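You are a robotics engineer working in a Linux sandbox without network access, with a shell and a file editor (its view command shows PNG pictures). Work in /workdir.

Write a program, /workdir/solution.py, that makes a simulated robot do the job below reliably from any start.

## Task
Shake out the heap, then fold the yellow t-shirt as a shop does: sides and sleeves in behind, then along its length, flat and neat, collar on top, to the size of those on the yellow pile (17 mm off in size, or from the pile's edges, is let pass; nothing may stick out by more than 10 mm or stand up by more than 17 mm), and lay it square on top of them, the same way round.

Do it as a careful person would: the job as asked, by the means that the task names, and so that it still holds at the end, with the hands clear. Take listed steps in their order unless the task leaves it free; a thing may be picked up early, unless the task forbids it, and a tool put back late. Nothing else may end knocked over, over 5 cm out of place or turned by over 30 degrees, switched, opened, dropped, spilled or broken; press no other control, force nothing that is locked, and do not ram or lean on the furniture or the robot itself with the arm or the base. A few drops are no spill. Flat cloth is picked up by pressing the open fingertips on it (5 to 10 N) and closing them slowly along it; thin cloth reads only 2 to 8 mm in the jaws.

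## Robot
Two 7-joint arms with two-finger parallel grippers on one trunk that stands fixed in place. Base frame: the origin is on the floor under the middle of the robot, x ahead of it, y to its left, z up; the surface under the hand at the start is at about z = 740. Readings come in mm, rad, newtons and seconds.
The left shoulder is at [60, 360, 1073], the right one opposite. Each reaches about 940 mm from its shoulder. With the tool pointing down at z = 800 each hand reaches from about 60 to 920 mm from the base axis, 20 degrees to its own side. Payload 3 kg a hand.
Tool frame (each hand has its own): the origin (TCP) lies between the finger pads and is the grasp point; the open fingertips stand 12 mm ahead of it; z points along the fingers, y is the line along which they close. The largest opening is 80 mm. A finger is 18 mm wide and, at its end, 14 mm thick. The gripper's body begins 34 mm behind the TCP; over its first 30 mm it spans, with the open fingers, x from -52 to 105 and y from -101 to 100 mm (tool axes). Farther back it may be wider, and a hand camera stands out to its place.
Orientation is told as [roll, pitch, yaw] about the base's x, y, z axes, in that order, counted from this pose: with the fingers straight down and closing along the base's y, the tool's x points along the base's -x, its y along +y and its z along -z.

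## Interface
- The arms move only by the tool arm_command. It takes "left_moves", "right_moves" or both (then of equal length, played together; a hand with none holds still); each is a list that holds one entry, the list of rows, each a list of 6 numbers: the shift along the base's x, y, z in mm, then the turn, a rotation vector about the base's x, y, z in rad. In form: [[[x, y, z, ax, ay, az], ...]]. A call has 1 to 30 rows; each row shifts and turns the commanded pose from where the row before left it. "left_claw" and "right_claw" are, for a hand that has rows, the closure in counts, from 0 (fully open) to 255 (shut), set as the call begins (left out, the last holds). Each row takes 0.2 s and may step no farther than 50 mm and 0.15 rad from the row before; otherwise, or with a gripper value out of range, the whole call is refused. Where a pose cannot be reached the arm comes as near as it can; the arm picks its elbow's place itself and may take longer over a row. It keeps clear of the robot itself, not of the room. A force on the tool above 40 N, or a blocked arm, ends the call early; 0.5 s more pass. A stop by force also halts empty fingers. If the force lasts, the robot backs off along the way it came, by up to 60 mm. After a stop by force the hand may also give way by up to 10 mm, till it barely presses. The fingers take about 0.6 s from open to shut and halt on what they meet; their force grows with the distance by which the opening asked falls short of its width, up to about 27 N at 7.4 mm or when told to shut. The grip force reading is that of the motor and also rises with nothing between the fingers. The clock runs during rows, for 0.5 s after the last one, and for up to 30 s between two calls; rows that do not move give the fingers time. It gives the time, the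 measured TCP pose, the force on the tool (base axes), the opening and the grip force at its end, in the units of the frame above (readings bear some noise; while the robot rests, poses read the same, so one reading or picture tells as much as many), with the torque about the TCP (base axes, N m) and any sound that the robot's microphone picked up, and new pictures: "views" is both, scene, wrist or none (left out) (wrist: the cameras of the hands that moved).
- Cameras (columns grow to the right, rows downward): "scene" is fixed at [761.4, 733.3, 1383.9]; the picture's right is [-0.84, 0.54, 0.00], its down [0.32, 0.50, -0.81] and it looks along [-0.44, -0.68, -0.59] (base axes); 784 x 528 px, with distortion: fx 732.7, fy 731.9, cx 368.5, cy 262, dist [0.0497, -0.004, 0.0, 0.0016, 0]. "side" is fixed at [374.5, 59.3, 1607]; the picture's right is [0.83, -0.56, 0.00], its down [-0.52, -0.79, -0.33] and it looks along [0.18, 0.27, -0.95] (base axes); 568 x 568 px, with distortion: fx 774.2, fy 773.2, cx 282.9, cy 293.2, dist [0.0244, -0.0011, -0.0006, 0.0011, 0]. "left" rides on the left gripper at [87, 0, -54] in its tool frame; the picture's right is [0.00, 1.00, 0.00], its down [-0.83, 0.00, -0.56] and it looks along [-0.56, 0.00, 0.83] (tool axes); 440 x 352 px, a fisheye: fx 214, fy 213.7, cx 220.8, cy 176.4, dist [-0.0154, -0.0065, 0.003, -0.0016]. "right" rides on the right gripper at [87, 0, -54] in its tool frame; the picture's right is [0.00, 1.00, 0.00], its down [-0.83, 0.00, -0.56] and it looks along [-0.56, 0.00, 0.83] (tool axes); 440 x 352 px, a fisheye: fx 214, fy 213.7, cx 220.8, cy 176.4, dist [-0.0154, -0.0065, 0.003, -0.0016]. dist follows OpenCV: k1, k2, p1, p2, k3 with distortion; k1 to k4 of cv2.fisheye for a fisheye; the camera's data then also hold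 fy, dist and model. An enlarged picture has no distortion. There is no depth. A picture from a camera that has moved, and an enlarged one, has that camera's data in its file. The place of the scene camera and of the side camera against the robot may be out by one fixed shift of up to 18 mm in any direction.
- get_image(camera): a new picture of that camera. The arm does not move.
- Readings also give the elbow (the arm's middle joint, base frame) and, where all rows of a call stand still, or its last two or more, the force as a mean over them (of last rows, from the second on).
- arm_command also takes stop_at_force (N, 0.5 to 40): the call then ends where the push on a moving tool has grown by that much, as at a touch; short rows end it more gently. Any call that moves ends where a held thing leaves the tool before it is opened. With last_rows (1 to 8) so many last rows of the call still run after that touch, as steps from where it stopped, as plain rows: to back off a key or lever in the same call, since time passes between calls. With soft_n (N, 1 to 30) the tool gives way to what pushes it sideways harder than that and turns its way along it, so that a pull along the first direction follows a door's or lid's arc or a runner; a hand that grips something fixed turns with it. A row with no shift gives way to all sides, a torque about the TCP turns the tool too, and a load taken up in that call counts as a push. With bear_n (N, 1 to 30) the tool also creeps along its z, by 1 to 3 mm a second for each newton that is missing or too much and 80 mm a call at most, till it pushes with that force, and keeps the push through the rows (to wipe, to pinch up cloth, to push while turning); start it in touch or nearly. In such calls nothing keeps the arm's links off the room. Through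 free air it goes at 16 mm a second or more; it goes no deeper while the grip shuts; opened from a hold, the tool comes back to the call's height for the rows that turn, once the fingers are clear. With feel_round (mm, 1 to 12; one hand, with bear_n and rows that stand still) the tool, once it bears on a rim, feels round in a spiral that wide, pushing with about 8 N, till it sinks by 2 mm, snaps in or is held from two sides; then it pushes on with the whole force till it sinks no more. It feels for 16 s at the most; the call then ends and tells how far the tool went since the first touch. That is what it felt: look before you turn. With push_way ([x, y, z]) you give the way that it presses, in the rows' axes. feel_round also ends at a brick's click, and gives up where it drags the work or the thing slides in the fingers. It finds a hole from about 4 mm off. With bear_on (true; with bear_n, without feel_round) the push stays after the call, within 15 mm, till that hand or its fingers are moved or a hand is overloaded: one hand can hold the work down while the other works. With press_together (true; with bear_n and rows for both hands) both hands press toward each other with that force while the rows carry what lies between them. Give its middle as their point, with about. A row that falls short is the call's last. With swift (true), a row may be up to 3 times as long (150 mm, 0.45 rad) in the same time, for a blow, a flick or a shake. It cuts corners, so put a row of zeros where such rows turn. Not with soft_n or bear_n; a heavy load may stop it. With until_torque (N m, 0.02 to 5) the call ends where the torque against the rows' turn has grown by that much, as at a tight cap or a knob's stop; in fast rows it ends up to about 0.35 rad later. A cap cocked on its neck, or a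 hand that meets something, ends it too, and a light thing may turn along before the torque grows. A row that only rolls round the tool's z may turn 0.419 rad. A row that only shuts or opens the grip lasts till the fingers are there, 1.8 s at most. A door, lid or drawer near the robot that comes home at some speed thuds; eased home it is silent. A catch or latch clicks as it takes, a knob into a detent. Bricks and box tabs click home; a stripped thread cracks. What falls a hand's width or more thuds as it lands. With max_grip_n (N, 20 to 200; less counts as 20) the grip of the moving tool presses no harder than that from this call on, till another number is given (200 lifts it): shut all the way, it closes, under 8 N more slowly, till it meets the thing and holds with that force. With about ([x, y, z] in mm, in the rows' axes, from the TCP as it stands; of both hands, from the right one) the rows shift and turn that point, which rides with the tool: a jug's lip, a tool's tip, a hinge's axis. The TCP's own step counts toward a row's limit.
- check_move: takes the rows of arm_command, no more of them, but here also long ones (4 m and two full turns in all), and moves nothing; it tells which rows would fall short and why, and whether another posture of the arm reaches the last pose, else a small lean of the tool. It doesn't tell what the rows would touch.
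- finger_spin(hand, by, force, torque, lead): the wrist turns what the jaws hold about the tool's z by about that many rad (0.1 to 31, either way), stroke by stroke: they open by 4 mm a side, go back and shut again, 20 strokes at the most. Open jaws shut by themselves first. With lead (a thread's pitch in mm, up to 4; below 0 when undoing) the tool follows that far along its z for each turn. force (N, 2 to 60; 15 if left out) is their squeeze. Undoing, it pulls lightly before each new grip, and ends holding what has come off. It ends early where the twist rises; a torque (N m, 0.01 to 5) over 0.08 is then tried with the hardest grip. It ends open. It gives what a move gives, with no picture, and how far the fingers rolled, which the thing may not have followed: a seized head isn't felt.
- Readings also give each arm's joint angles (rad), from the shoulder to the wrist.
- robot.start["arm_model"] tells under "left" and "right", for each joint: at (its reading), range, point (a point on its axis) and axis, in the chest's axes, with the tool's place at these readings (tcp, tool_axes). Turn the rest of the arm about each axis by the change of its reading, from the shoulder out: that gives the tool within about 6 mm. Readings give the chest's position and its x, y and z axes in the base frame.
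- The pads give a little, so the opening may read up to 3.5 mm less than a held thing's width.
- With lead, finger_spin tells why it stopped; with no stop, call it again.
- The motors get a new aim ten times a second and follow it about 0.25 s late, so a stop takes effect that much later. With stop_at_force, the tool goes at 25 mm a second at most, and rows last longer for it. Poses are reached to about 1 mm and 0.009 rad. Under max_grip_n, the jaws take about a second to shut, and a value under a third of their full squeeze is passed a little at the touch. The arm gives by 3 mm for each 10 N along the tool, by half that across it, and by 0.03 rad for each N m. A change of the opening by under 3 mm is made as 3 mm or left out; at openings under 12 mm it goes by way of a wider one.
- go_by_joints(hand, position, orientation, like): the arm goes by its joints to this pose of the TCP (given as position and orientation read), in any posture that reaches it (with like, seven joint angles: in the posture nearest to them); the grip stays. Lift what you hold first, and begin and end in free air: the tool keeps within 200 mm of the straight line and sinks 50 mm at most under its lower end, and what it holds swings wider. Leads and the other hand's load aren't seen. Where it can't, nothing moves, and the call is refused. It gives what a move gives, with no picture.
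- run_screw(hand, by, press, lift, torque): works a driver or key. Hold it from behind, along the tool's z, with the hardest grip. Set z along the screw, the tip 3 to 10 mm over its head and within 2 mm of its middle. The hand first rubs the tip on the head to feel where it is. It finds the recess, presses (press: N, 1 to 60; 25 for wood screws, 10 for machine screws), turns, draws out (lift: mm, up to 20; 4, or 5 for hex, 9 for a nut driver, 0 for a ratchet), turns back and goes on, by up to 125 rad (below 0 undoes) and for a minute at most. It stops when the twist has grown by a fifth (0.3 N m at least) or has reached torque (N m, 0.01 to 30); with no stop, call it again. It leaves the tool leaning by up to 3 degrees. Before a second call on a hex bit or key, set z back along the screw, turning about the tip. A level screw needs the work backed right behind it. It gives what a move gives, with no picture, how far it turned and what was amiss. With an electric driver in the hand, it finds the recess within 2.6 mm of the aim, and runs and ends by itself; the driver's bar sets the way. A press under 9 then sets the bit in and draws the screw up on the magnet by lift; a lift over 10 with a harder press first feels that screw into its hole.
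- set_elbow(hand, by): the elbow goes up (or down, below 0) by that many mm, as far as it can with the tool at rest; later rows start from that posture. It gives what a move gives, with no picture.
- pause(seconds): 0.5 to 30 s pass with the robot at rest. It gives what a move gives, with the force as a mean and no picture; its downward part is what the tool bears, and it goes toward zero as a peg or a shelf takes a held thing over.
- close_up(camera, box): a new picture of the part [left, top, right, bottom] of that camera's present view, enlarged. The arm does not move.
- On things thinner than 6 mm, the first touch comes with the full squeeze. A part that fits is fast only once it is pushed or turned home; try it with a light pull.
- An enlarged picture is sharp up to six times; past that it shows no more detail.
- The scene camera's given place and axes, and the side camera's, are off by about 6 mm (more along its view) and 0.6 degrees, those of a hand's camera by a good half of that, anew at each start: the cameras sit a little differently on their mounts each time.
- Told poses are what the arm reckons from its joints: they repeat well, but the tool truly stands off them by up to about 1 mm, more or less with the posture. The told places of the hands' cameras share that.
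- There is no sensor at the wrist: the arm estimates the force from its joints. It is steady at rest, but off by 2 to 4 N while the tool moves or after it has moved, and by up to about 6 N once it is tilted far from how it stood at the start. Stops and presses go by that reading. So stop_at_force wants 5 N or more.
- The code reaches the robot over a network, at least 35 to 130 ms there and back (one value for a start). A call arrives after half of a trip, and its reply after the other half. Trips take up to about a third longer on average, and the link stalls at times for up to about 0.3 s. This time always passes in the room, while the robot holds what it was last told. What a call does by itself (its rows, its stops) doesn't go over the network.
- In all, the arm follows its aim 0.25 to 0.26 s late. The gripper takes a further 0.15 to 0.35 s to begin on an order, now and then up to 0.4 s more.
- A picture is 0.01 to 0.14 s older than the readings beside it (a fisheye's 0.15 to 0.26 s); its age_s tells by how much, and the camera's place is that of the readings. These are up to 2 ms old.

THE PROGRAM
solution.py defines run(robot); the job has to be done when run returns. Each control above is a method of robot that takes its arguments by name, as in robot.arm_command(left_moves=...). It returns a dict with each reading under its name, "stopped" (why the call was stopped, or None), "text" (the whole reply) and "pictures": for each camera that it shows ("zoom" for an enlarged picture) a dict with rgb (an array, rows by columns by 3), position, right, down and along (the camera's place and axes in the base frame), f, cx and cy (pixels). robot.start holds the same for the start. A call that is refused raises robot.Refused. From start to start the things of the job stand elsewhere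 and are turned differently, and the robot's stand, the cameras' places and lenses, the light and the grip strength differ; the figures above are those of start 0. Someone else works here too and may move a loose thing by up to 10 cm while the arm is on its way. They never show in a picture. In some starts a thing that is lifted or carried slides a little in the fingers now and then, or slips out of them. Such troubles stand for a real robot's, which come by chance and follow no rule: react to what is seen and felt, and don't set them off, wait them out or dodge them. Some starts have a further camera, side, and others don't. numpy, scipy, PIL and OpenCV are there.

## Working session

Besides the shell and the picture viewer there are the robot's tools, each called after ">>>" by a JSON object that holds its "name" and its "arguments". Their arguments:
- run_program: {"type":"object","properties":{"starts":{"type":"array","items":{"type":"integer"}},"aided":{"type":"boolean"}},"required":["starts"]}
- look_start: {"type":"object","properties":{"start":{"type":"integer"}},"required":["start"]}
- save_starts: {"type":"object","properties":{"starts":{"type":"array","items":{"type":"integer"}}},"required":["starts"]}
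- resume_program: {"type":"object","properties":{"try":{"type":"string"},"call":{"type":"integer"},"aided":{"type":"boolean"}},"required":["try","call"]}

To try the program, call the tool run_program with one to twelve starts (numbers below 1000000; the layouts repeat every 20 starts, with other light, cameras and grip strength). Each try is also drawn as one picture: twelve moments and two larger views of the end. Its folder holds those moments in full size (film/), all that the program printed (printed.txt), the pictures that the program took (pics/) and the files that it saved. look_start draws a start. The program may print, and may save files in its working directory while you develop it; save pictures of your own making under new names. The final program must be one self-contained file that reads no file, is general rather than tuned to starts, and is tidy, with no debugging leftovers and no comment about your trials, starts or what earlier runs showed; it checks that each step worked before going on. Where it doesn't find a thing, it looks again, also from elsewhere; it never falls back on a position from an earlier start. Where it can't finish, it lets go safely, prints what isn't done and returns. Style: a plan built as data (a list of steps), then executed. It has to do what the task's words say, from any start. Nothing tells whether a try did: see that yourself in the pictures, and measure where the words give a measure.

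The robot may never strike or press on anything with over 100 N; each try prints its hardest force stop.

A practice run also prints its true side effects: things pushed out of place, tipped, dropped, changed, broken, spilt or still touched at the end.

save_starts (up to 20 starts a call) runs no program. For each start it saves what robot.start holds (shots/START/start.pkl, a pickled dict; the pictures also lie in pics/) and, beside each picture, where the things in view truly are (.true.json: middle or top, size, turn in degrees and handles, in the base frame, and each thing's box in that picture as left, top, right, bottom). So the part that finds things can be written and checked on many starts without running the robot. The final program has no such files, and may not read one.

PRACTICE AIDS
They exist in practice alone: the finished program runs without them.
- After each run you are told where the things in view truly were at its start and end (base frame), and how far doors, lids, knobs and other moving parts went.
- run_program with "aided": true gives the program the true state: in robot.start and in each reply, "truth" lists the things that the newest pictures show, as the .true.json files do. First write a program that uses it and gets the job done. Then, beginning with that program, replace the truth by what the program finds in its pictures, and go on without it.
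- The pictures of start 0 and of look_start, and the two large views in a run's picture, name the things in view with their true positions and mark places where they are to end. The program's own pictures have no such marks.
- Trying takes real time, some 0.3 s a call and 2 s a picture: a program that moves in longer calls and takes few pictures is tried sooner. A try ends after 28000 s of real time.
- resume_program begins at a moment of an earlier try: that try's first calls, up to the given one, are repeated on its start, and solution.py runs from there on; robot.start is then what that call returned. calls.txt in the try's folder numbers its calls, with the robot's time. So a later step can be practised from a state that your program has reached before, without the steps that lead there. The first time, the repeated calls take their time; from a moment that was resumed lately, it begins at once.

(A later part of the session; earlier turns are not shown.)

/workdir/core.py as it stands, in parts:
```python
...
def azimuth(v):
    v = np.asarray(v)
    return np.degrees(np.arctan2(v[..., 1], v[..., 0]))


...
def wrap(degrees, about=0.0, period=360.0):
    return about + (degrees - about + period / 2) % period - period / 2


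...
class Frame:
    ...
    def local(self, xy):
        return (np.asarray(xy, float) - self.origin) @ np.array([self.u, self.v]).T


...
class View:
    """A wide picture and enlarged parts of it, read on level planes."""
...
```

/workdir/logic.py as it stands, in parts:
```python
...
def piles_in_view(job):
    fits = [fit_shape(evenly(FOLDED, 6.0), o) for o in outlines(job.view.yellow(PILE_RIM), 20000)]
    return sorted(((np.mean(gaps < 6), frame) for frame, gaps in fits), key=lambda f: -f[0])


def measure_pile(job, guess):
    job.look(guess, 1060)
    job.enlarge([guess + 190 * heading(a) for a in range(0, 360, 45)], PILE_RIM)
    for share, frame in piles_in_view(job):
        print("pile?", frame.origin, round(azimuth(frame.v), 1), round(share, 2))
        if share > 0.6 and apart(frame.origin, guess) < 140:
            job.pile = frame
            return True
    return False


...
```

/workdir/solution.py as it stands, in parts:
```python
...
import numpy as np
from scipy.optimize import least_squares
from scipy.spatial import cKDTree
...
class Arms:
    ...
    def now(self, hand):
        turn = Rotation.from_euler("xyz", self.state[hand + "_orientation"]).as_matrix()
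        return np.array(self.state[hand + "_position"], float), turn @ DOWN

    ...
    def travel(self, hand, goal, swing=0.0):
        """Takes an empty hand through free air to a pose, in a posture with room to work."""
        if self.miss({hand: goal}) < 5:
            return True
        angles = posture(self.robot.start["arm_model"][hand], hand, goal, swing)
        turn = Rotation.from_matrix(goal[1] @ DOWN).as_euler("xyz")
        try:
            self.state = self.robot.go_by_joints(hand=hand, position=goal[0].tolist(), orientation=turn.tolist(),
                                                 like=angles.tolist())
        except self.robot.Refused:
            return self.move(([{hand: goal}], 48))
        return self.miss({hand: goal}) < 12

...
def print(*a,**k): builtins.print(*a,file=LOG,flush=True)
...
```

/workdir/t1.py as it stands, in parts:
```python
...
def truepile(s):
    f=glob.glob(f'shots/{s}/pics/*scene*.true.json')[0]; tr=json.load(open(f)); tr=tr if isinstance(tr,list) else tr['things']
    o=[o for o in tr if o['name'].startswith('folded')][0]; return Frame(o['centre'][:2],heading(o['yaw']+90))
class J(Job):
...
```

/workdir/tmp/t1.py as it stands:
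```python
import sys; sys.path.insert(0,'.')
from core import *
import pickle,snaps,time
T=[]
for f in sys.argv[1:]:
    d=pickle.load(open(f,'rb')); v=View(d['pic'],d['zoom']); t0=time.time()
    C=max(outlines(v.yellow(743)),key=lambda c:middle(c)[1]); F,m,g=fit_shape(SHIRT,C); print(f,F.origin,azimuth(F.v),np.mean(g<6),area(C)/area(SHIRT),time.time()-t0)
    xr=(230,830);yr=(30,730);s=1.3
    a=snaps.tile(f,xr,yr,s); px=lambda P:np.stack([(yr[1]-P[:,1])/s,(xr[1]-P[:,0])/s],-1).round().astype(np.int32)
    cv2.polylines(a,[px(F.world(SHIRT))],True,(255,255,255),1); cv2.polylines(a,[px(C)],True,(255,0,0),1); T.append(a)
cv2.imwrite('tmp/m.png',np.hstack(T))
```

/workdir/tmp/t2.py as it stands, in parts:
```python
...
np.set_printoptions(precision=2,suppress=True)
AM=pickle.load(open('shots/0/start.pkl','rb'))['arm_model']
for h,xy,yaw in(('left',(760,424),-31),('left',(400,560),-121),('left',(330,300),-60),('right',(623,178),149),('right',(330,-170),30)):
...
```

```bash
        job.see_shirt(shirt.world([0, 220]), 1130)
        job.shirt = refit(shirt, still, job.outline)[0]
        print("prof", *[np.round(profile(job, s, (15, 40, 80, 120, 160, 200, 240, 280, 320, 360, 390))).astype(int)
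                        for s in (1, -1)], "moved", shirt.local(job.shirt.world([[0, 0], [0, 430]])).ravel())
    need(profile(job, side, np.arange(30, 390, 20)).max() < 140, "a side is not folded in")


def fold_length(job):
    shirt, outline, places = job.shirt, job.outline, np.arange(30, 390, 20)
    axis = np.polyfit(places, (profile(job, 1, places) - profile(job, -1, places)) / 2, 1)
    strip = Frame(shirt.world([axis[1], 0]), shirt.v + axis[0] * shirt.u)
    crease = strip.local(outline)[:, 1].max() - P["len"]
    start = max(end(strip, outline, -1, u) for u in (-64, 64)) + 10
    first, last = strip.world([0, start]), strip.world([0, 2 * crease - start])
    creep = strip.v * 22 if P["creep"] else None
    pair = Pair(job, first + 64 * strip.u, first - 64 * strip.u, [strip.v] * 2, 0, 44, 756.5, 8, creep)
    first = first + (0 if creep is None else creep)
    pair.width += 6
    arch = []
    for t in np.linspace(0, np.pi, 11)[1:]:
        pair.vee = 8 + 10 * t / np.pi
        arch.append(pair.station(first + (last - first) * (1 - np.cos(t)) / 2, 757 + 23 * t / np.pi + 140 * np.sin(t)))
    pair.go((arch, 30))
    job.arms.grip(HANDS, 36)
    off = [pair.station(last + 10 * strip.v, 792), pair.station(last + 10 * strip.v, 840)]
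    pair.width += 110
    job.arms.move(([*off, pair.station(last - 30 * strip.v, 890)], 30))
    job.see_shirt(strip.world([0, crease + 110]), 1080, TABLE + 12)
    job.shirt = Frame(middle(job.outline), strip.v)
    print("packet", np.ptp(job.shirt.local(job.outline), axis=0), [profile(job, s, np.arange(-90, 90, 25)) for s in (1, -1)])


def stack(job):
    packet, outline, places = job.shirt, job.outline, np.arange(-80, 70, 10)
    shift = np.median(profile(job, 1, places) - profile(job, -1, places)) / 2
    left, right = [packet.world([shift + u, end(packet, outline, -1, shift + u) + 10]) for u in (64, -64)]
    need(measure_pile(job, job.pile.origin), "the pile is not where it was")
    pile = job.pile
    angle = wrap(azimuth(pile.v) + 90, 90)
    pair = Pair(job, left, right, [packet.v] * 2, angle, 50, 759.5, 8)
    finish = pile.world([0, -114 + P["cend"]])
    up, over, z = pair.centre + 150 * packet.v, finish + 245 * pile.v, PILE_TOP + 255
    lift = [pair.station(pair.centre + along * packet.v, height) for along, height in ((20, 810), (110, 920))]
    lift += [pair.station(up + (over - up) * f, z, pair.angle + (angle - pair.angle) * f) for f in np.linspace(0, 1, 5)]
    pair.go((lift, 30))
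    path = ((205, 210, 5), (115, 125, 12), (40, 53, 20), (0, 30, 25))
    pair.go(([pair.station(finish + along * pile.v, PILE_TOP + height, angle, lean * pile.v)
              for along, height, lean in path], 25))
    job.arms.play({h: [STILL, [*(-15 * pile.v), 10, 0, 0, 0], [*(-10 * pile.v), 45, 0, 0, 0]] for h in HANDS}, 40)
    job.arms.play({h: [[*(-20 * s * pile.u), 30, 0, 0, 0]] * 3 for h, s in SIDE.items()})


def inspect(job):
    job.look(job.pile.origin, 1060)
    job.enlarge([job.pile.origin + 190 * heading(a) for a in range(0, 360, 45)], PILE_TOP)
    outline = min(outlines(job.view.yellow(PILE_TOP + 10)), key=lambda o: apart(middle(o), job.pile.origin))
    local = job.pile.local(outline)
    print("final", local.min(0), local.max(0))


PLAN = [
    ("find the pile", find_pile, ()),
    ("shake the shirt out and lay it face down", shake_out, ()),
    ("fold in the first side and sleeve", fold_side, (1,)),
    ("fold in the second side and sleeve", fold_side, (-1,)),
    ("fold the shirt along its length", fold_length, ()),
    ("lay it on the pile, collar on top", stack, ()),
    ("check that it lies square", inspect, ()),
]


def run(robot):
    job = Job(robot)
    for _ in range(P["attempts"]):
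        for done, (words, step, arguments) in enumerate(PLAN):
            try:
                step(job, *arguments)
            except Trouble as trouble:
                print(f"Could not {words}: {trouble}.")
                job.arms.let_go()
                break
        else:
            return
    print("Not done:", "; ".join(words for words, _, _ in PLAN[done:]))
E
cat > harness.py <<'E'


# ---------------- dev harness
import time, pickle, builtins, os, traceback
LOG=open('log.txt','w')
def print(*a,**k): builtins.print(*a,file=LOG,flush=True)
np.set_printoptions(precision=1,suppress=True,linewidth=220)
class Stop(Exception): pass
class Spy:
    def __init__(s,r): s.r=r; s.Refused=r.Refused; s.start=r.start; s.n=0; s.tr=None; s.k=0; s.all=None; s.t=0; s.pile=None; s.t0=time.time()
    def __getattr__(s,name):
        def f(**k):
            s.n+=1
            t0=time.time()
            if t0-s.t0>P['wall']: raise Stop()
            try: r=getattr(s.r,name)(**k)
            except s.r.Refused as e: print('REFUSED',name,str(e)[:200]); raise
            if name=='go_by_joints' and (r['stopped'] or np.abs(np.subtract(r[k['hand']+'_joint angles'],k['like'])).max()>.3): print(f" [{s.n} {time.time()-t0:.0f}s] t={r['t']:.1f} joints",k['hand'],np.round(r[k['hand']+'_position']),'elbow',np.round(r[k['hand']+'_elbow']),'dq',np.abs(np.subtract(r[k['hand']+'_joint angles'],k['like'])).max().round(2),r['stopped'] or '')
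            if name=='arm_command':
                s.t=r['t']; why=(r.get('stopped') or '')[:90]
                if 'out of reach' in r['text']: i=r['text'].index('out of reach'); why+=r['text'][max(0,i-12):i+170].split('right_pos')[0].split('left joints')[0].replace('\n',' ').replace('approached as far as the arm can','')
                print(f" [{s.n} {time.time()-t0:.0f}s] t={r['t']:.1f} {why}",*[f"|{h[0]} {np.round(r[h+'_position']).astype(int)} F{np.round(r[h+'_wrist_force']).astype(int)} o{r[h+'_opening']}" for h in HANDS if h+'_moves' in k])
            if r.get('truth'):
                tr=r['truth']; s.all=tr if isinstance(tr,list) else tr.get('things',[])
                for o in s.all:
                    if o['name']=='yellow t-shirt': s.tr=o
                    elif o['name'].startswith('folded') and o['centre'][2]>765: s.pile=o
            return r
        return f
def keep(job,name):
    spy=job.robot; spy.k+=1; job.snap=f'snap_{spy.k:02d}{name}.pkl'; save(job)
    print('SNAP',spy.k,name,'call',spy.n,f'wall {time.time()-spy.t0:.0f}',{k:spy.tr[k] for k in('lies_open','top_z')} if spy.tr else '')
def save(job):
    v=job.view; spy=job.robot
    pickle.dump(dict(pic=v.pictures[0],zoom=v.pictures[min(1,len(v.pictures)-1)],pics=v.pictures,truth=spy.tr,all=spy.all,pile=job.pile and (job.pile.origin,job.pile.v),shirt=job.shirt and (job.shirt.origin,job.shirt.v)),open(job.snap,'wb'))
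import sys
_see=Job.see_shirt
def see(job,*a,**k):
    _see(job,*a,**k); keep(job,{'shake_out':'u','fold_side':'side','fold_length':'packet'}.get(sys._getframe(1).f_code.co_name,'x'))
Job.see_shirt=see
_measure=measure_pile
def measure_pile(job,g):
    r=_measure(job,g); keep(job,'pile'); o=job.robot.pile
    if o and r: T=Frame(o['centre'][:2],heading(o['yaw']+90)); print('pile error',T.local(job.pile.origin),round(wrap(azimuth(job.pile.v)-azimuth(T.v)),1))
    return r
_face=face_up
def face_up(job,shirt):
    r=_face(job,shirt); save(job); tr=job.robot.tr
    collar=Frame(shirt.world([0,end(shirt,job.outline,1,0)-433]),shirt.v)
    t=None if not tr else area(np.array(tr['own_corners'])[:,:2])>0
    print('FACE',r,round(neckline(job.view,collar),3),'truth',t)
    return t if P['trueface'] and t is not None else r
_inspect=inspect
def inspect2(job):
    try: _inspect(job)
    finally:
        keep(job,'end'); tr=job.robot.tr; o=job.robot.pile
        if o and tr: T=Frame(o['centre'][:2],heading(o['yaw']+90)); print('TRUE END corners',T.local(np.array(tr['corners'])[:,:2]).round().tolist(),'neck',T.local(tr['neck'][:2]),'top',tr['top_z'],'mid z',tr['centre'][2])
PLAN=[(w,inspect2 if f is _inspect else f,a) for w,f,a in PLAN]
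IDS=[[478.4,481.2,1015.0],[380.4,504.5,1054.4],[396.8,441.5,1034.5],[383.2,418.0,1055.2],[432.9,525.1,1068.5],[500.9,483.6,1000.0],[390.8,352.8,1098.5],[346.7,403.2,1095.1],[397.4,376.5,1102.4],[427.1,444.0,1027.7],[363.1,454.4,1009.9],[396.5,518.4,1022.3],[469.6,471.9,1074.5],[404.1,536.6,1022.6],[370.7,370.4,1071.3],[306.7,412.5,1090.4],[394.0,468.6,1019.7],[417.2,501.7,1096.4],[398.8,448.4,1001.5],[397.8,463.5,1026.0]]
_run=run
def run(robot):
    n=int(np.argmin(np.linalg.norm(np.array(IDS)-robot.start['left_position'],axis=1)))
    P.update(VARIANTS.get(n,{})); print('layout',n,VARIANTS.get(n,{}))
    try: _run(Spy(robot))
    except Stop: print('WALL')
    except Exception: print(traceback.format_exc())
E
cat > params.py <<'E'
P=dict(stitch=0.02,neck=0.05,moves=12,attempts=1,wall=3600,trueface=True,
       w=40,d=10,along=False,creep=False,peak=0.8,tout=20,hv=35,hhalf=94,hdv=-5,shalf=104,sdv=12,len=236,cend=5)
_a=dict(); _b=dict(creep=True,hhalf=88,shalf=94,len=222); _c=dict(along=True,d=14,hv=30,hhalf=88,shalf=94); _d=dict(w=50,d=12,creep=True,hhalf=88,shalf=94,peak=1.0,len=222)
VARIANTS={0:_a,1:_b,2:_c,3:_d,4:_a,8:_b,11:_c,12:_d,5:_a,6:_b,9:_c,10:_d}
E
cat > build.sh <<'E'
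cat core.py logic.py harness.py params.py > solution.py
E
sh build.sh
cat > t1.py <<'E'
import pickle,glob,json,time,sys
src=open('core.py').read()+open('logic.py').read()+open('params.py').read(); exec(src)
np.set_printoptions(precision=1,suppress=True,linewidth=200)
def truepile(s):
    f=glob.glob(f'shots/{s}/pics/*scene*.true.json')[0]; tr=json.load(open(f)); tr=tr if isinstance(tr,list) else tr['things']
    o=[o for o in tr if o['name'].startswith('folded')][0]; return Frame(o['centre'][:2],heading(o['yaw']+90))
class J(Job):
    def __init__(s,f):
        d=s.d=pickle.load(open(f,'rb')); s.view=View(*d.get('pics',[d['pic'],d['zoom']])); s.pile=truepile(int(f.split('start')[1].split('/')[0])%20); s.outline=max(s.beside_pile(CLOTH),key=area); s.place=choose_place(s.pile)
    def enlarge(s,*a): pass
if __name__=='__main__':
  for s in range(20):
    p=truepile(s); t=time.time(); q=choose_place(p); print(s,q.origin,round(azimuth(-q.v)),room(q,p).round(),round(time.time()-t,2))
  for f in sorted(glob.glob('runs/00[56]*/snap_[234].pkl'))+sorted(glob.glob('runs/01*/snap*flat.pkl')+glob.glob('runs/01*/snap*pre.pkl')):
    j=J(f); t=time.time(); print(f,round(area(j.outline)/area(SHIRT),2)); h=find_hem(j.view,j.outline); fl=lies_flat(j)
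    if h is not None: print('   err',apart(h.origin,np.mean(j.d['truth']['own_corners'][:2],0)[:2]).round())
    if fl is not None: c=Frame(fl.world([0,end(fl,j.outline,1,0)-433]),fl.v); print('   neck',neckline(j.view,c).round(3),'up',area(np.array(j.d['truth']['own_corners'])[:,:2])>0,round(time.time()-t,2))
E
python3 t1.py
```

```text
0 [694.1 270.9] -31 [32. 40. 36. 30. 33. 30. 30. 86.] 0.03
1 [694.1 270.9] -31 [84. 40. 36. 30. 33. 30. 30. 86.] 0.02
2 [687.8 299.9] -28 [ 5. 30. 19. 14. 25. 21. 21. 95.] 0.0
3 [694.1 270.9] -31 [63. 40. 36. 30. 33. 30. 30. 86.] 0.02
4 [694.1 270.9] -31 [62. 40. 36. 30. 33. 30. 30. 86.] 0.02
5 [694.1 270.9] -31 [82. 40. 36. 30. 33. 30. 30. 86.] 0.02
6 [693.9 271.8] -31 [29. 40. 36. 29. 33. 30. 30. 86.] 0.01
7 [693.8 274.2] -31 [28. 39. 34. 28. 32. 29. 30. 86.] 0.01
8 [694.1 271. ] -31 [30. 40. 36. 30. 33. 30. 30. 86.] 0.01
9 [692.3 277.3] -31 [26. 38. 33. 27. 30. 26. 29. 88.] 0.01
10 [681.4 273.9] -32 [ 8. 29. 44. 37. 27. 14. 23. 96.] 0.02
11 [694.1 270.9] -31 [77. 40. 36. 30. 33. 30. 30. 86.] 0.02
12 [694.1 270.9] -31 [84. 40. 36. 30. 33. 30. 30. 86.] 0.02
13 [693.8 274.8] -31 [28. 39. 34. 27. 32. 29. 30. 87.] 0.01
14 [694.1 270.9] -31 [61. 40. 36. 30. 33. 30. 30. 86.] 0.02
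15 [694.1 270.9] -31 [49. 40. 36. 30. 33. 30. 30. 86.] 0.02
16 [694.1 270.9] -31 [33. 40. 36. 30. 33. 30. 30. 86.] 0.02
17 [694.1 270.9] -31 [76. 40. 36. 30. 33. 30. 30. 86.] 0.02
18 [694.1 270.9] -31 [61. 40. 36. 30. 33. 30. 30. 86.] 0.02
19 [692.5 278. ] -31 [26. 38. 32. 26. 30. 27. 29. 88.] 0.01
runs/005_start0/snap_2.pkl 0.28
runs/005_start1/snap_2.pkl 0.18
runs/005_start10/snap_2.pkl 0.26
runs/005_start17/snap_2.pkl 0.36
runs/005_start2/snap_2.pkl 0.38
runs/005_start3/snap_2.pkl 0.69
runs/005_start4/snap_2.pkl 0.29
runs/005_start5/snap_2.pkl 0.32
runs/005_start6/snap_2.pkl 0.28
runs/005_start7/snap_2.pkl 0.27
runs/005_start8/snap_2.pkl 0.41
runs/005_start9/snap_2.pkl 0.26
runs/006_start0/snap_2.pkl 0.68
hem? [369.8 426.4] 5 316 [0.  0.  0.1 0. ] 0.139
   err 14.0
runs/006_start0/snap_3.pkl 0.95
hem? [719.3 329. ] 177 331 [0.  0.1 0.2 0.1] 0.025
flat? [735.7 329. ] -177 0.82 0.88
   err 30.0
   neck 0.012 up False 0.08
runs/006_start1/snap_2.pkl 0.22
runs/006_start1/snap_3.pkl 0.78
hem? [680.6 365.6] 171 320 [0.  0.  0.1 0.3] 0.003
flat? [314.1 446.3] -19 0.56 0.74
runs/006_start1/snap_4.pkl 0.82
hem? [717. 323.] 173 316 [0.2 0.1 0.1 0.1] 0.01
flat? [724.4 331.3] 172 0.68 0.72
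runs/006_start10/snap_2.pkl 0.4
hem? [519.8 527.3] -37 283 [0.3 0.7 0.  0.3] 0.022
   err 351.0
runs/006_start10/snap_3.pkl 0.4
hem? [519.3 523.4] -36 284 [0.3 0.7 0.  0.3] 0.02
   err 347.0
runs/006_start17/snap_2.pkl 0.45
runs/006_start17/snap_3.pkl 0.45
runs/006_start2/snap_2.pkl 0.57
runs/006_start2/snap_3.pkl 0.65
hem? [396.8 440.9] -15 309 [0.  0.  0.1 0. ] 0.148
   err 4.0
runs/006_start3/snap_2.pkl 0.23
runs/006_start3/snap_3.pkl 0.23
runs/006_start4/snap_2.pkl 0.4
runs/006_start4/snap_3.pkl 0.4
runs/006_start5/snap_2.pkl 0.33
runs/006_start5/snap_3.pkl 0.33
runs/006_start6/snap_2.pkl 0.37
hem? [525.4 556. ] -40 271 [0.5 0.6 0.1 0.2] 0.018
runs/006_start6/snap_3.pkl 0.37
hem? [526.1 555.6] -40 273 [0.5 0.7 0.  0.2] 0.02
runs/006_start7/snap_2.pkl 0.33
runs/006_start7/snap_3.pkl 0.33
runs/006_start8/snap_2.pkl 0.6
runs/006_start8/snap_3.pkl 0.68
hem? [384.8 427.7] 1 314 [0.1 0.1 0.  0. ] 0.125
   err 3.0
runs/006_start8/snap_4.pkl 0.88
hem? [716.8 343.3] 178 329 [0.1 0.1 0.2 0.1] 0.057
flat? [722.9 337.7] -178 0.71 0.74
   err 25.0
runs/006_start9/snap_2.pkl 0.51
runs/006_start9/snap_3.pkl 0.51
runs/010_start0/snap_02flat.pkl 0.35
runs/011_start0/snap_02flat.pkl 0.95
hem? [756.9 328.7] 153 323 [0. 0. 0. 0.] 0.032
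flat? [758.2 330.2] 155 0.73 0.82
   err 19.0
runs/012_start0/snap_01pre.pkl 0.94
hem? [753.9 329.6] 154 322 [0. 0. 0. 0.] 0.035
flat? [755.4 329.1] 155 0.73 0.82
   err 16.0
runs/014_start0/snap_01pre.pkl 0.95
hem? [757.  329.2] 154 326 [0. 0. 0. 0.] 0.038
flat? [758.5 328.7] 155 0.73 0.84
   err 19.0
runs/014_start0/snap_02flat.pkl 0.94
hem? [708.8 294.2] 151 301 [0.3 0.2 0.1 0. ] 0.121
flat? [708.4 287. ] 151 0.97 1.0
   err 12.0
   neck 0.02 up False 0.09
runs/015_start0/snap_01pre.pkl 0.93
hem? [707.6 296.3] 152 304 [0.3 0.1 0.1 0. ] 0.12
flat? [708.1 287.3] 151 0.98 1.0
   err 10.0
   neck 0.021 up False 0.09
runs/016_start0/snap_01pre.pkl 0.93
hem? [707.6 296.7] 152 304 [0.3 0.1 0.1 0. ] 0.119
flat? [707.9 287.7] 151 0.98 1.0
   err 10.0
   neck 0.018 up False 0.09
runs/016_start0/snap_02flat.pkl 0.99
hem? [693.6 276.3] 149 295 [0.3 0.2 0.1 0.1] 0.12
flat? [692.4 270.6] 149 0.95 1.0
   err 9.0
   neck 0.01 up False 0.09
runs/017_start0/snap_01flat.pkl 0.99
hem? [695.2 276.3] 149 293 [0.3 0.2 0.1 0.1] 0.127
flat? [692.3 270.6] 149 0.95 1.0
   err 10.0
   neck 0.008 up False 0.09
```

```bash
cd /workdir; sed -i 's/stitch=0.02/stitch=0.07/' params.py; sh build.sh; cat > mock.py <<'E'
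import pickle,sys,os,numpy as np,builtins
from scipy.spatial.transform import Rotation as R
os.makedirs('tmp/mock',exist_ok=True)
src=open('solution.py').read(); st=pickle.load(open('shots/0/start.pkl','rb'))
def L(f): return pickle.load(open('/workdir/runs/'+f,'rb'))
class Refused(Exception): pass
class Mock:
    Refused=Refused
    def __init__(s,seq):
        s.start=st; s.s={k:v for k,v in st.items() if k not in('pictures','truth')}; s.seq=seq; s.cur=None; s.t=0; s.q={}
    def rep(s,**k): return dict(s.s,t=s.t,stopped=None,text='',truth=s.cur and [s.cur['truth']],**k)
    def check(s,h,what):
        g=(np.array(s.s[h+'_position']),R.from_euler('xyz',s.s[h+'_orientation']).as_matrix()@G['DOWN']); m=st['arm_model'][h]
        lo,hi=np.transpose(m['range']); q0=np.clip(s.q.get(h,m['at']),lo+.02,hi-.02)
        def err(q):
            p,ax,e=G['chain'](m,q); return np.r_[p+[0,0,1073]-g[0],150*(ax-g[1]).ravel(),.5*(q-q0)]
        r=G['least_squares'](err,q0,bounds=(lo+.01,hi-.01),max_nfev=15); s.q[h]=r.x
        if np.linalg.norm(r.fun[:12])>6: G['print']('   IK miss',what,h,g[0].round(),r.fun[:3].round(),np.linalg.norm(r.fun[3:12]).round(),r.x.round(2))
    def arm_command(s,**k):
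        for h in('left','right'):
            if h+'_moves' in k:
                rows=np.array(k[h+'_moves'][0]); assert 1<=len(rows)<=30 and rows.shape[1]==6
                f=3 if k.get('swift') else 1
                assert np.linalg.norm(rows[:,:3],axis=1).max()<=50*f+1e-6 and np.linalg.norm(rows[:,3:],axis=1).max()<=.15*f,rows
                for i,r in enumerate(rows):
                    s.s[h+'_position']=np.add(s.s[h+'_position'],r[:3]); s.s[h+'_orientation']=(R.from_rotvec(r[3:])*R.from_euler('xyz',s.s[h+'_orientation'])).as_euler('xyz')
                    if IK and (i%2==0 or i==len(rows)-1): s.check(h,i)
                if h+'_claw' in k: c=k[h+'_claw']; assert 0<=c<=255; s.s[h+'_opening']=max(3,round(80*(1-c/255)))
        s.t+=.2*len(rows)+.5; return s.rep()
    def go_by_joints(s,hand,position,orientation,like):
        s.s[hand+'_position']=position; s.s[hand+'_orientation']=orientation; s.s[hand+'_joint angles']=like; s.q[hand]=np.array(like); s.t+=3
        if IK: s.check(hand,'joints')
        return s.rep()
    def get_image(s,camera):
        if s.s['left_position'][2]>1000: s.cur=L(s.seq.pop(0))
        return s.rep(pictures={camera:s.cur['pic']})
    def close_up(s,camera,box):
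        assert 0<=box[0]<box[2]<=440 and 0<=box[1]<box[3]<=352,box
        return s.rep(pictures={'zoom':s.cur['zoom']})
    def __getattr__(s,n): return lambda **k:s.rep()
IK='ik' in sys.argv
os.chdir('tmp/mock'); G={}; exec(src,G)
def mp(job,g): job.pile=G['Frame']((695,14),G['heading'](30)); return True
G['measure_pile']=mp
faces=[True,False,False,False]; G['face_up']=lambda j,s:faces.pop(0)
G['P'].update(eval(os.environ.get('V','{}')))
seq=['006_start0/snap_0.pkl']*2+['006_start2/snap_1.pkl','006_start2/snap_2.pkl','006_start2/snap_3.pkl','016_start0/snap_02flat.pkl','006_start6/snap_2.pkl','016_start0/snap_01pre.pkl','016_start0/snap_02flat.pkl']+['016_start0/snap_0%s.pkl'%x for x in('3h','4s','5h','6s')]+['017_start0/snap_06packet.pkl']+['017_start0/snap_07pile.pkl']*4
G['run'](Mock(seq)); G['LOG'].close(); print(open('log.txt').read())
E
time python3 mock.py ik | cut -c1-170
```

```text
layout 0 {}
 [1 0s] t=0.7  |l [ 478  481 1015] F[0 0 0] o80 |r [ 408   48 1100] F[0 0 0] o80
 [5 0s] t=7.4  |l [ 641  112 1170] F[0 0 0] o80 |r [ 330 -170 1000] F[0 0 0] o80
SNAP 1 u call 8 wall 1 {'lies_open': 0.25, 'top_z': 816.0}
MOVE hang [684.4 151.4] area 0.26
 [10 0s] t=15.1  |l [674 163 754] F[0 0 0] o52
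 [11 0s] t=15.8  |l [674 163 754] F[0 0 0] o3
 [12 0s] t=18.9  |l [ 480  291 1290] F[0 0 0] o3
 [13 0s] t=20.2  |l [ 480  291 1290] F[0 0 0] o3
 [14 0s] t=23.9  |l [520 641 765] F[0 0 0] o3
 [15 0s] t=24.6  |l [520 641 765] F[0 0 0] o60
 [16 0s] t=25.7  |l [520 641 880] F[0 0 0] o80 |r [ 330 -170 1000] F[0 0 0] o80
SNAP 2 u call 19 wall 1 {'lies_open': 0.34, 'top_z': 795.0}
MOVE spread [532.5 618.3] [431.  187.8] area 0.33
 [22 0s] t=36.4  |l [525 604 754] F[0 0 0] o52 |r [436 203 754] F[0 0 0] o52
 [23 0s] t=37.1  |l [525 604 754] F[0 0 0] o3 |r [436 203 754] F[0 0 0] o3
 [24 0s] t=39.6  |l [ 390  641 1190] F[0 0 0] o3 |r [ 390  230 1190] F[0 0 0] o3
 [25 0s] t=41.3  |l [ 390  671 1190] F[0 0 0] o3 |r [ 390  200 1190] F[0 0 0] o3
 [26 0s] t=42.6  |l [ 390  671 1190] F[0 0 0] o3 |r [ 390  200 1190] F[0 0 0] o3
 [27 0s] t=46.7  |l [610 667 775] F[0 0 0] o3 |r [610 196 775] F[0 0 0] o3
 [28 0s] t=48.2  |l [610 667 898] F[0 0 0] o46 |r [610 196 898] F[0 0 0] o46
 [29 0s] t=48.9  |l [610 667 898] F[0 0 0] o80 |r [610 196 898] F[0 0 0] o80
SNAP 3 u call 33 wall 3 {'lies_open': 0.57, 'top_z': 772.0}
MOVE trail_hem [655.3 670.5] [381.5 376.2] area 0.57
 [36 0s] t=62.6  |l [651 655 754] F[0 0 0] o52 |r [397 375 755] F[0 0 0] o52
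 [37 0s] t=63.3  |l [651 655 754] F[0 0 0] o3 |r [397 375 755] F[0 0 0] o3
 [38 0s] t=65.8  |l [ 663  510 1130] F[0 0 0] o3 |r [ 468  186 1130] F[0 0 0] o3
 [39 0s] t=68.1  |l [ 686  549 1130] F[0 0 0] o3 |r [ 445  147 1130] F[0 0 0] o3
 [40 0s] t=69.4  |l [ 686  549 1130] F[0 0 0] o3 |r [ 445  147 1130] F[0 0 0] o3
 [41 0s] t=73.5  |l [536 639 765] F[0 0 0] o3 |r [295 238 765] F[0 0 0] o3
 [42 0s] t=75.0  |l [536 639 888] F[0 0 0] o46 |r [295 238 888] F[0 0 0] o46
 [43 0s] t=75.7  |l [536 639 888] F[0 0 0] o80 |r [295 238 888] F[0 0 0] o80
SNAP 4 u call 47 wall 4 {'lies_open': 0.67, 'top_z': 778.0}
hem? [396.7 440.8] -15 309 [0.  0.  0.1 0. ] 0.148
MOVE trail_hem [665.7 593.4] [564.7 -66.3] area 0.73
 [50 0s] t=89.4  |l [662 578 754] F[0 0 0] o52 |r [556 -53 754] F[0 0 0] o52
 [51 0s] t=90.1  |l [662 578 754] F[0 0 0] o3 |r [556 -53 754] F[0 0 0] o3
 [52 0s] t=92.6  |l [ 730  622 1130] F[0 0 0] o3 |r [ 401   74 1130] F[0 0 0] o3
 [53 0s] t=93.9  |l [ 730  622 1130] F[0 0 0] o3 |r [ 401   74 1130] F[0 0 0] o3
 [54 0s] t=98.0  |l [580 712 765] F[0 0 0] o3 |r [251 164 765] F[0 0 0] o3
 [55 0s] t=99.5  |l [580 712 888] F[0 0 0] o46 |r [251 164 888] F[0 0 0] o46
 [56 0s] t=100.2  |l [580 712 888] F[0 0 0] o80 |r [251 164 888] F[0 0 0] o80
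SNAP 5 u call 60 wall 5 {'lies_open': 0.94, 'top_z': 769.0}
flat? [692.4 270.6] 149 0.95 1.0
hem? [693.6 276.3] 149 295 [0.3 0.2 0.1 0.1] 0.12
MOVE turn_sleeves [556.6 601. ] [330.5 240.7] area 0.99
 [63 0s] t=113.9  |l [546 589 754] F[0 0 0] o52 |r [338 255 754] F[0 0 0] o52
 [64 0s] t=114.6  |l [546 589 754] F[0 0 0] o3 |r [338 255 754] F[0 0 0] o3
 [65 0s] t=116.9  |l [ 520  545 1130] F[0 0 0] o3 |r [ 300  230 1130] F[0 0 0] o3
 [66 0s] t=120.2  |l [670 206 765] F[0 0 0] o3 |r [290 139 765] F[0 0 0] o3
 [67 0s] t=121.7  |l [670 206 888] F[0 0 0] o46 |r [290 139 888] F[0 0 0] o46
 [68 0s] t=122.4  |l [670 206 888] F[0 0 0] o80 |r [290 139 888] F[0 0 0] o80
SNAP 6 u call 72 wall 7 {'lies_open': 0.38, 'top_z': 781.0}
hem? [525.4 556. ] -40 271 [0.5 0.6 0.1 0.2] 0.018
MOVE hang [654.2 203.6] area 0.37
 [74 0s] t=133.1  |l [645 217 754] F[0 0 0] o52
 [75 0s] t=133.8  |l [645 217 754] F[0 0 0] o3
 [76 0s] t=136.7  |l [ 480  291 1290] F[0 0 0] o3
 [77 0s] t=138.0  |l [ 480  291 1290] F[0 0 0] o3
 [78 0s] t=141.7  |l [520 641 765] F[0 0 0] o3
 [79 0s] t=142.4  |l [520 641 765] F[0 0 0] o60
 [80 0s] t=143.5  |l [520 641 880] F[0 0 0] o80 |r [ 330 -170 1000] F[0 0 0] o80
SNAP 7 u call 83 wall 7 {'lies_open': 0.89, 'top_z': 765.0}
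flat? [707.9 287.7] 151 0.98 1.0
hem? [707.6 296.7] 152 304 [0.3 0.1 0.1 0. ] 0.119
MOVE lay_flat [757.7 425.7] [621.9 178.2] area 0.93
 [86 0s] t=154.2  |l [758 426 754] F[0 0 0] o44 |r [622 178 754] F[0 0 0] o44
 [87 0s] t=154.9  |l [758 426 754] F[0 0 0] o3 |r [622 178 754] F[0 0 0] o3
 [88 0s] t=158.0  |l [ 451  586 1215] F[0 0 0] o3 |r [ 302  337 1215] F[0 0 0] o3
 [89 0s] t=159.3  |l [ 451  586 1215] F[0 0 0] o3 |r [ 302  337 1215] F[0 0 0] o3
 [90 0s] t=163.8  |l [756 403 757] F[0 0 0] o3 |r [607 154 757] F[0 0 0] o3
 [91 0s] t=165.3  |l [756 403 880] F[0 0 0] o44 |r [607 154 880] F[0 0 0] o44
 [92 0s] t=166.0  |l [756 403 880] F[0 0 0] o80 |r [607 154 880] F[0 0 0] o80
SNAP 8 u call 96 wall 9 {'lies_open': 0.94, 'top_z': 769.0}
flat? [692.4 270.6] 149 0.95 1.0
hem? [693.6 276.3] 149 295 [0.3 0.2 0.1 0.1] 0.12
fold 1 h 151 34 half 94
 [98 0s] t=176.7  |l [742 418 754] F[0 0 0] o40
 [99 0s] t=177.4  |l [742 418 754] F[0 0 0] o3
 [101 0s] t=179.1  |l [687 317 763] F[0 0 0] o3
 [102 0s] t=180.2  |l [679 302 818] F[0 0 0] o30
 [103 0s] t=181.1  |l [679 302 880] F[0 0 0] o80 |r [ 330 -170 1000] F[0 0 0] o80
SNAP 9 side call 106 wall 10 {'lies_open': 0.82, 'top_z': 772.0}
prof [ 81  81  82  95 113 131 184 194 191 177 146] [153 160 164 165 167 168 167 215 204 189 170] moved [  9.7  -6.1   2.7 423.9]
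fold 1 s 184 275 half 104
 [108 0s] t=188.8  |l [558 573 754] F[0 0 0] o40
 [109 0s] t=189.5  |l [558 573 754] F[0 0 0] o3
 [111 0s] t=191.6  |l [467 442 768] F[0 0 0] o3
 [112 0s] t=192.7  |l [457 428 823] F[0 0 0] o30
 [113 0s] t=193.6  |l [457 428 880] F[0 0 0] o80 |r [ 330 -170 1000] F[0 0 0] o80
SNAP 10 side call 116 wall 10 {'lies_open': 0.7, 'top_z': 775.0}
prof [89 93 96 93 89 84 79 76 77 77 79] [153 160 163 165 166 167 167 215 202 187 171] moved [ -2.    2.3  -6.7 432.3]
fold -1 h 148 34 half 88
 [118 0s] t=201.3  |l [597 163 754] F[0 0 0] o40
 [119 0s] t=202.0  |l [597 163 754] F[0 0 0] o3
 [121 0s] t=203.7  |l [661 265 763] F[0 0 0] o3
 [122 0s] t=204.8  |l [670 280 818] F[0 0 0] o30
 [123 0s] t=205.7  |l [670 280 880] F[0 0 0] o80 |r [ 330 -170 1000] F[0 0 0] o80
SNAP 11 side call 126 wall 11 {'lies_open': 0.64, 'top_z': 775.0}
prof [87 90 95 93 90 87 81 78 78 77 77] [101 106 113 116 132 144 188 209 197 187 168] moved [ -8.3  -1.4   4.  428.4]
fold -1 s 199 275 half 114
 [128 0s] t=213.4  |l [358 240 754] F[0 0 0] o40
 [129 0s] t=214.1  |l [358 240 754] F[0 0 0] o3
 [131 0s] t=216.4  |l [436 392 776] F[0 0 0] o3
 [132 0s] t=217.5  |l [444 407 831] F[0 0 0] o30
 [133 0s] t=218.4  |l [444 407 880] F[0 0 0] o80 |r [ 330 -170 1000] F[0 0 0] o80
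SNAP 12 side call 136 wall 11 {'lies_open': 0.56, 'top_z': 779.0}
prof [88 91 94 92 90 87 83 80 79 77 76] [122 123 122 119 116 116 114 110 111 110 108] moved [  0.5  -1.5  28.1 427.6]
 [139 0s] t=229.1  |l [718 314 757] F[0 0 0] o44 |r [645 209 758] F[0 0 0] o44
 [140 0s] t=229.8  |l [718 314 757] F[0 0 0] o3 |r [645 209 758] F[0 0 0] o3
 [141 0s] t=233.9  |l [401 538 780] F[0 0 0] o3 |r [324 428 780] F[0 0 0] o3
 [142 0s] t=234.6  |l [401 538 780] F[0 0 0] o36 |r [324 428 780] F[0 0 0] o36
 [143 0s] t=236.1  |l [457 566 890] F[0 0 0] o36 |r [318 366 890] F[0 0 0] o36
 [144 0s] t=236.8  |l [457 566 890] F[0 0 0] o80 |r [318 366 890] F[0 0 0] o80
SNAP 13 packet call 148 wall 12 {'lies_open': 0.31, 'top_z': 788.0}
packet [240.2 238.8] [array([120.9, 116.9, 115.7, 112. , 106. , 100.1,  97.7,  81.5]), array([ 90.3,  97.2, 118.7, 117. , 114.2, 109.6,  92.1,  90.7])]
 [151 0s] t=250.5  |l [513 425 760] F[0 0 0] o50 |r [448 314 760] F[0 0 0] o50
 [152 0s] t=251.2  |l [513 425 760] F[0 0 0] o3 |r [448 314 760] F[0 0 0] o3
 [153 1s] t=257.7  |l [ 743  176 1037] F[0 0 0] o3 |r [ 795   60 1037] F[0 0 0] o3
 [154 0s] t=258.6  |l [ 781  138 1037] F[0 0 0] o3 |r [ 845   26 1037] F[0 0 0] o3
 [155 0s] t=261.9  |l [569  15 812] F[0 0 0] o3 |r [633 -96 812] F[0 0 0] o3
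 [156 0s] t=263.0  |l [547   3 867] F[0 0 0] o40 |r [ 611 -109  867] F[0 0 0] o40
 [157 0s] t=264.1  |l [517  55 957] F[0 0 0] o40 |r [ 641 -161  957] F[0 0 0] o40
 [158 0s] t=264.8  |l [517  55 957] F[0 0 0] o80 |r [ 641 -161  957] F[0 0 0] o80
final [-121.7 -136.8] [106.3  96.1]
SNAP 14 end call 162 wall 14 {'lies_open': 0.29, 'top_z': 823.0}

real	0m14.391s
user	0m13.749s
sys	0m0.548s
```

```bash
cd /workdir; cat > t2.py <<'E'
from t1 import *
class K: pass
for s in range(20):
    st=pickle.load(open(f'shots/{s}/start.pkl','rb')); j=K(); j.view=View(st['pictures']['right']); T=truepile(s); t=time.time()
    print(s,[(round(a,2),T.local(f.origin).round(),round(wrap(azimuth(f.v)-azimuth(T.v)))) for a,f in piles_in_view(j)],round(time.time()-t,2))
for f in sorted(glob.glob('runs/006*/snap_0.pkl')):
    j=J(f); T=j.pile;  print(f,[(round(a,2),T.local(f.origin).round(),round(wrap(azimuth(f.v)-azimuth(T.v)))) for a,f in piles_in_view(j)])
E
python3 t2.py | sed 's/np.float64//g;s/array//g'
```

```text
0 [((0.83), ([-3., -5.]), -1), ((0.48), ([-281.,   23.]), 68)] 0.1
1 [((1.0), ([2., 1.]), -1), ((0.56), ([-322.,  -75.]), 14)] 0.13
2 [((0.97), ([3., 1.]), 1), ((0.53), ([-210.,  -69.]), -140)] 0.11
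3 [((1.0), ([-2.,  1.]), -1), ((0.58), ([-310.,   60.]), -143)] 0.12
4 [((0.95), ([-5.,  1.]), 0), ((0.44), ([-306.,   91.]), -164)] 0.12
5 [((0.98), ([ 0., -2.]), 0), ((0.3), ([-311.,   -5.]), 103)] 0.12
6 [((1.0), ([-0., -1.]), 1), ((0.35), ([-225., -222.]), -125)] 0.12
7 [((0.86), ([ 2., -4.]), 0), ((0.58), ([-262., -178.]), -4)] 0.13
8 [((1.0), ([ 3., -2.]), -1), ((0.54), ([-242., -106.]), 6)] 0.11
9 [((0.97), ([1., 2.]), 0), ((0.5), ([-268.,  102.]), 65)] 0.12
10 [((0.95), ([-0.,  2.]), 0), ((0.5), ([-215., -183.]), 12)] 0.12
11 [((0.84), ([ 3., -8.]), -2), ((0.53), ([-334.,  -99.]), 136)] 0.11
12 [((0.95), ([-10., -12.]), 0), ((0.5), ([-348.,  -13.]), 123)] 0.1
13 [((0.97), ([6., 1.]), 0), ((0.63), ([-255., -109.]), -132)] 0.1
14 [((1.0), ([-4., -2.]), -1), ((0.68), ([-314.,  -14.]), -81)] 0.11
15 [((0.93), ([-2., -8.]), -1), ((0.36), ([-320.,  -48.]), 54)] 0.13
16 [((1.0), ([ 0., -4.]), 0), ((0.37), ([-236., -143.]), -135)] 0.11
17 [((0.99), ([-5., -7.]), -1), ((0.42), ([-320.,  -43.]), 173)] 0.1
18 [((0.95), ([ -4., -11.]), 0), ((0.64), ([-301., -140.]), -86)] 0.11
19 [((0.85), ([3., 6.]), 0), ((0.39), ([-230.,   92.]), -71)] 0.11
runs/006_start0/snap_0.pkl [((0.68), ([14., -5.]), 1), ((0.55), ([-282.,   17.]), 79)]
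runs/006_start1/snap_0.pkl [((0.74), ([-19.,  -3.]), -3), ((0.5), ([-333.,  -77.]), 13)]
runs/006_start10/snap_0.pkl [((0.66), ([-10., -26.]), 177), ((0.36), ([-232., -182.]), -121)]
runs/006_start17/snap_0.pkl [((0.7), ([9., 1.]), 1), ((0.36), ([-327.,   -6.]), -141)]
runs/006_start2/snap_0.pkl [((0.77), ([-5.,  5.]), 0), ((0.49), ([-219.,  -54.]), 7)]
runs/006_start3/snap_0.pkl [((0.73), ([-19.,  -0.]), -4), ((0.44), ([-321.,   69.]), 18)]
runs/006_start4/snap_0.pkl [((0.73), ([-27.,   2.]), -3), ((0.46), ([-319.,   66.]), -121)]
runs/006_start5/snap_0.pkl [((0.74), ([-27.,   4.]), -4), ((0.34), ([-328.,  -17.]), 2)]
runs/006_start6/snap_0.pkl [((0.76), ([-1.,  0.]), 1), ((0.21), ([-255., -204.]), 52)]
runs/006_start7/snap_0.pkl [((0.74), ([2., 0.]), 1), ((0.31), ([-276., -175.]), -8)]
runs/006_start8/snap_0.pkl [((0.77), ([-3.,  2.]), 1), ((0.51), ([-257., -105.]), 10)]
runs/006_start9/snap_0.pkl [((0.66), ([ 7., -1.]), 0), ((0.29), ([-283.,  114.]), -141)]
```

```bash
cd /workdir; sed -i 's/share > 0.6 and/share > 0.72 and/' logic.py; sed -i 's/wall=3600/wall=3000/' params.py; sh build.sh; V="dict(along=True,creep=True)" python3 mock.py | tail -3
```

```text
final [-121.7 -136.8] [106.3  96.1]
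SNAP 14 end call 162 wall 6 {'lies_open': 0.29, 'top_z': 823.0}
```

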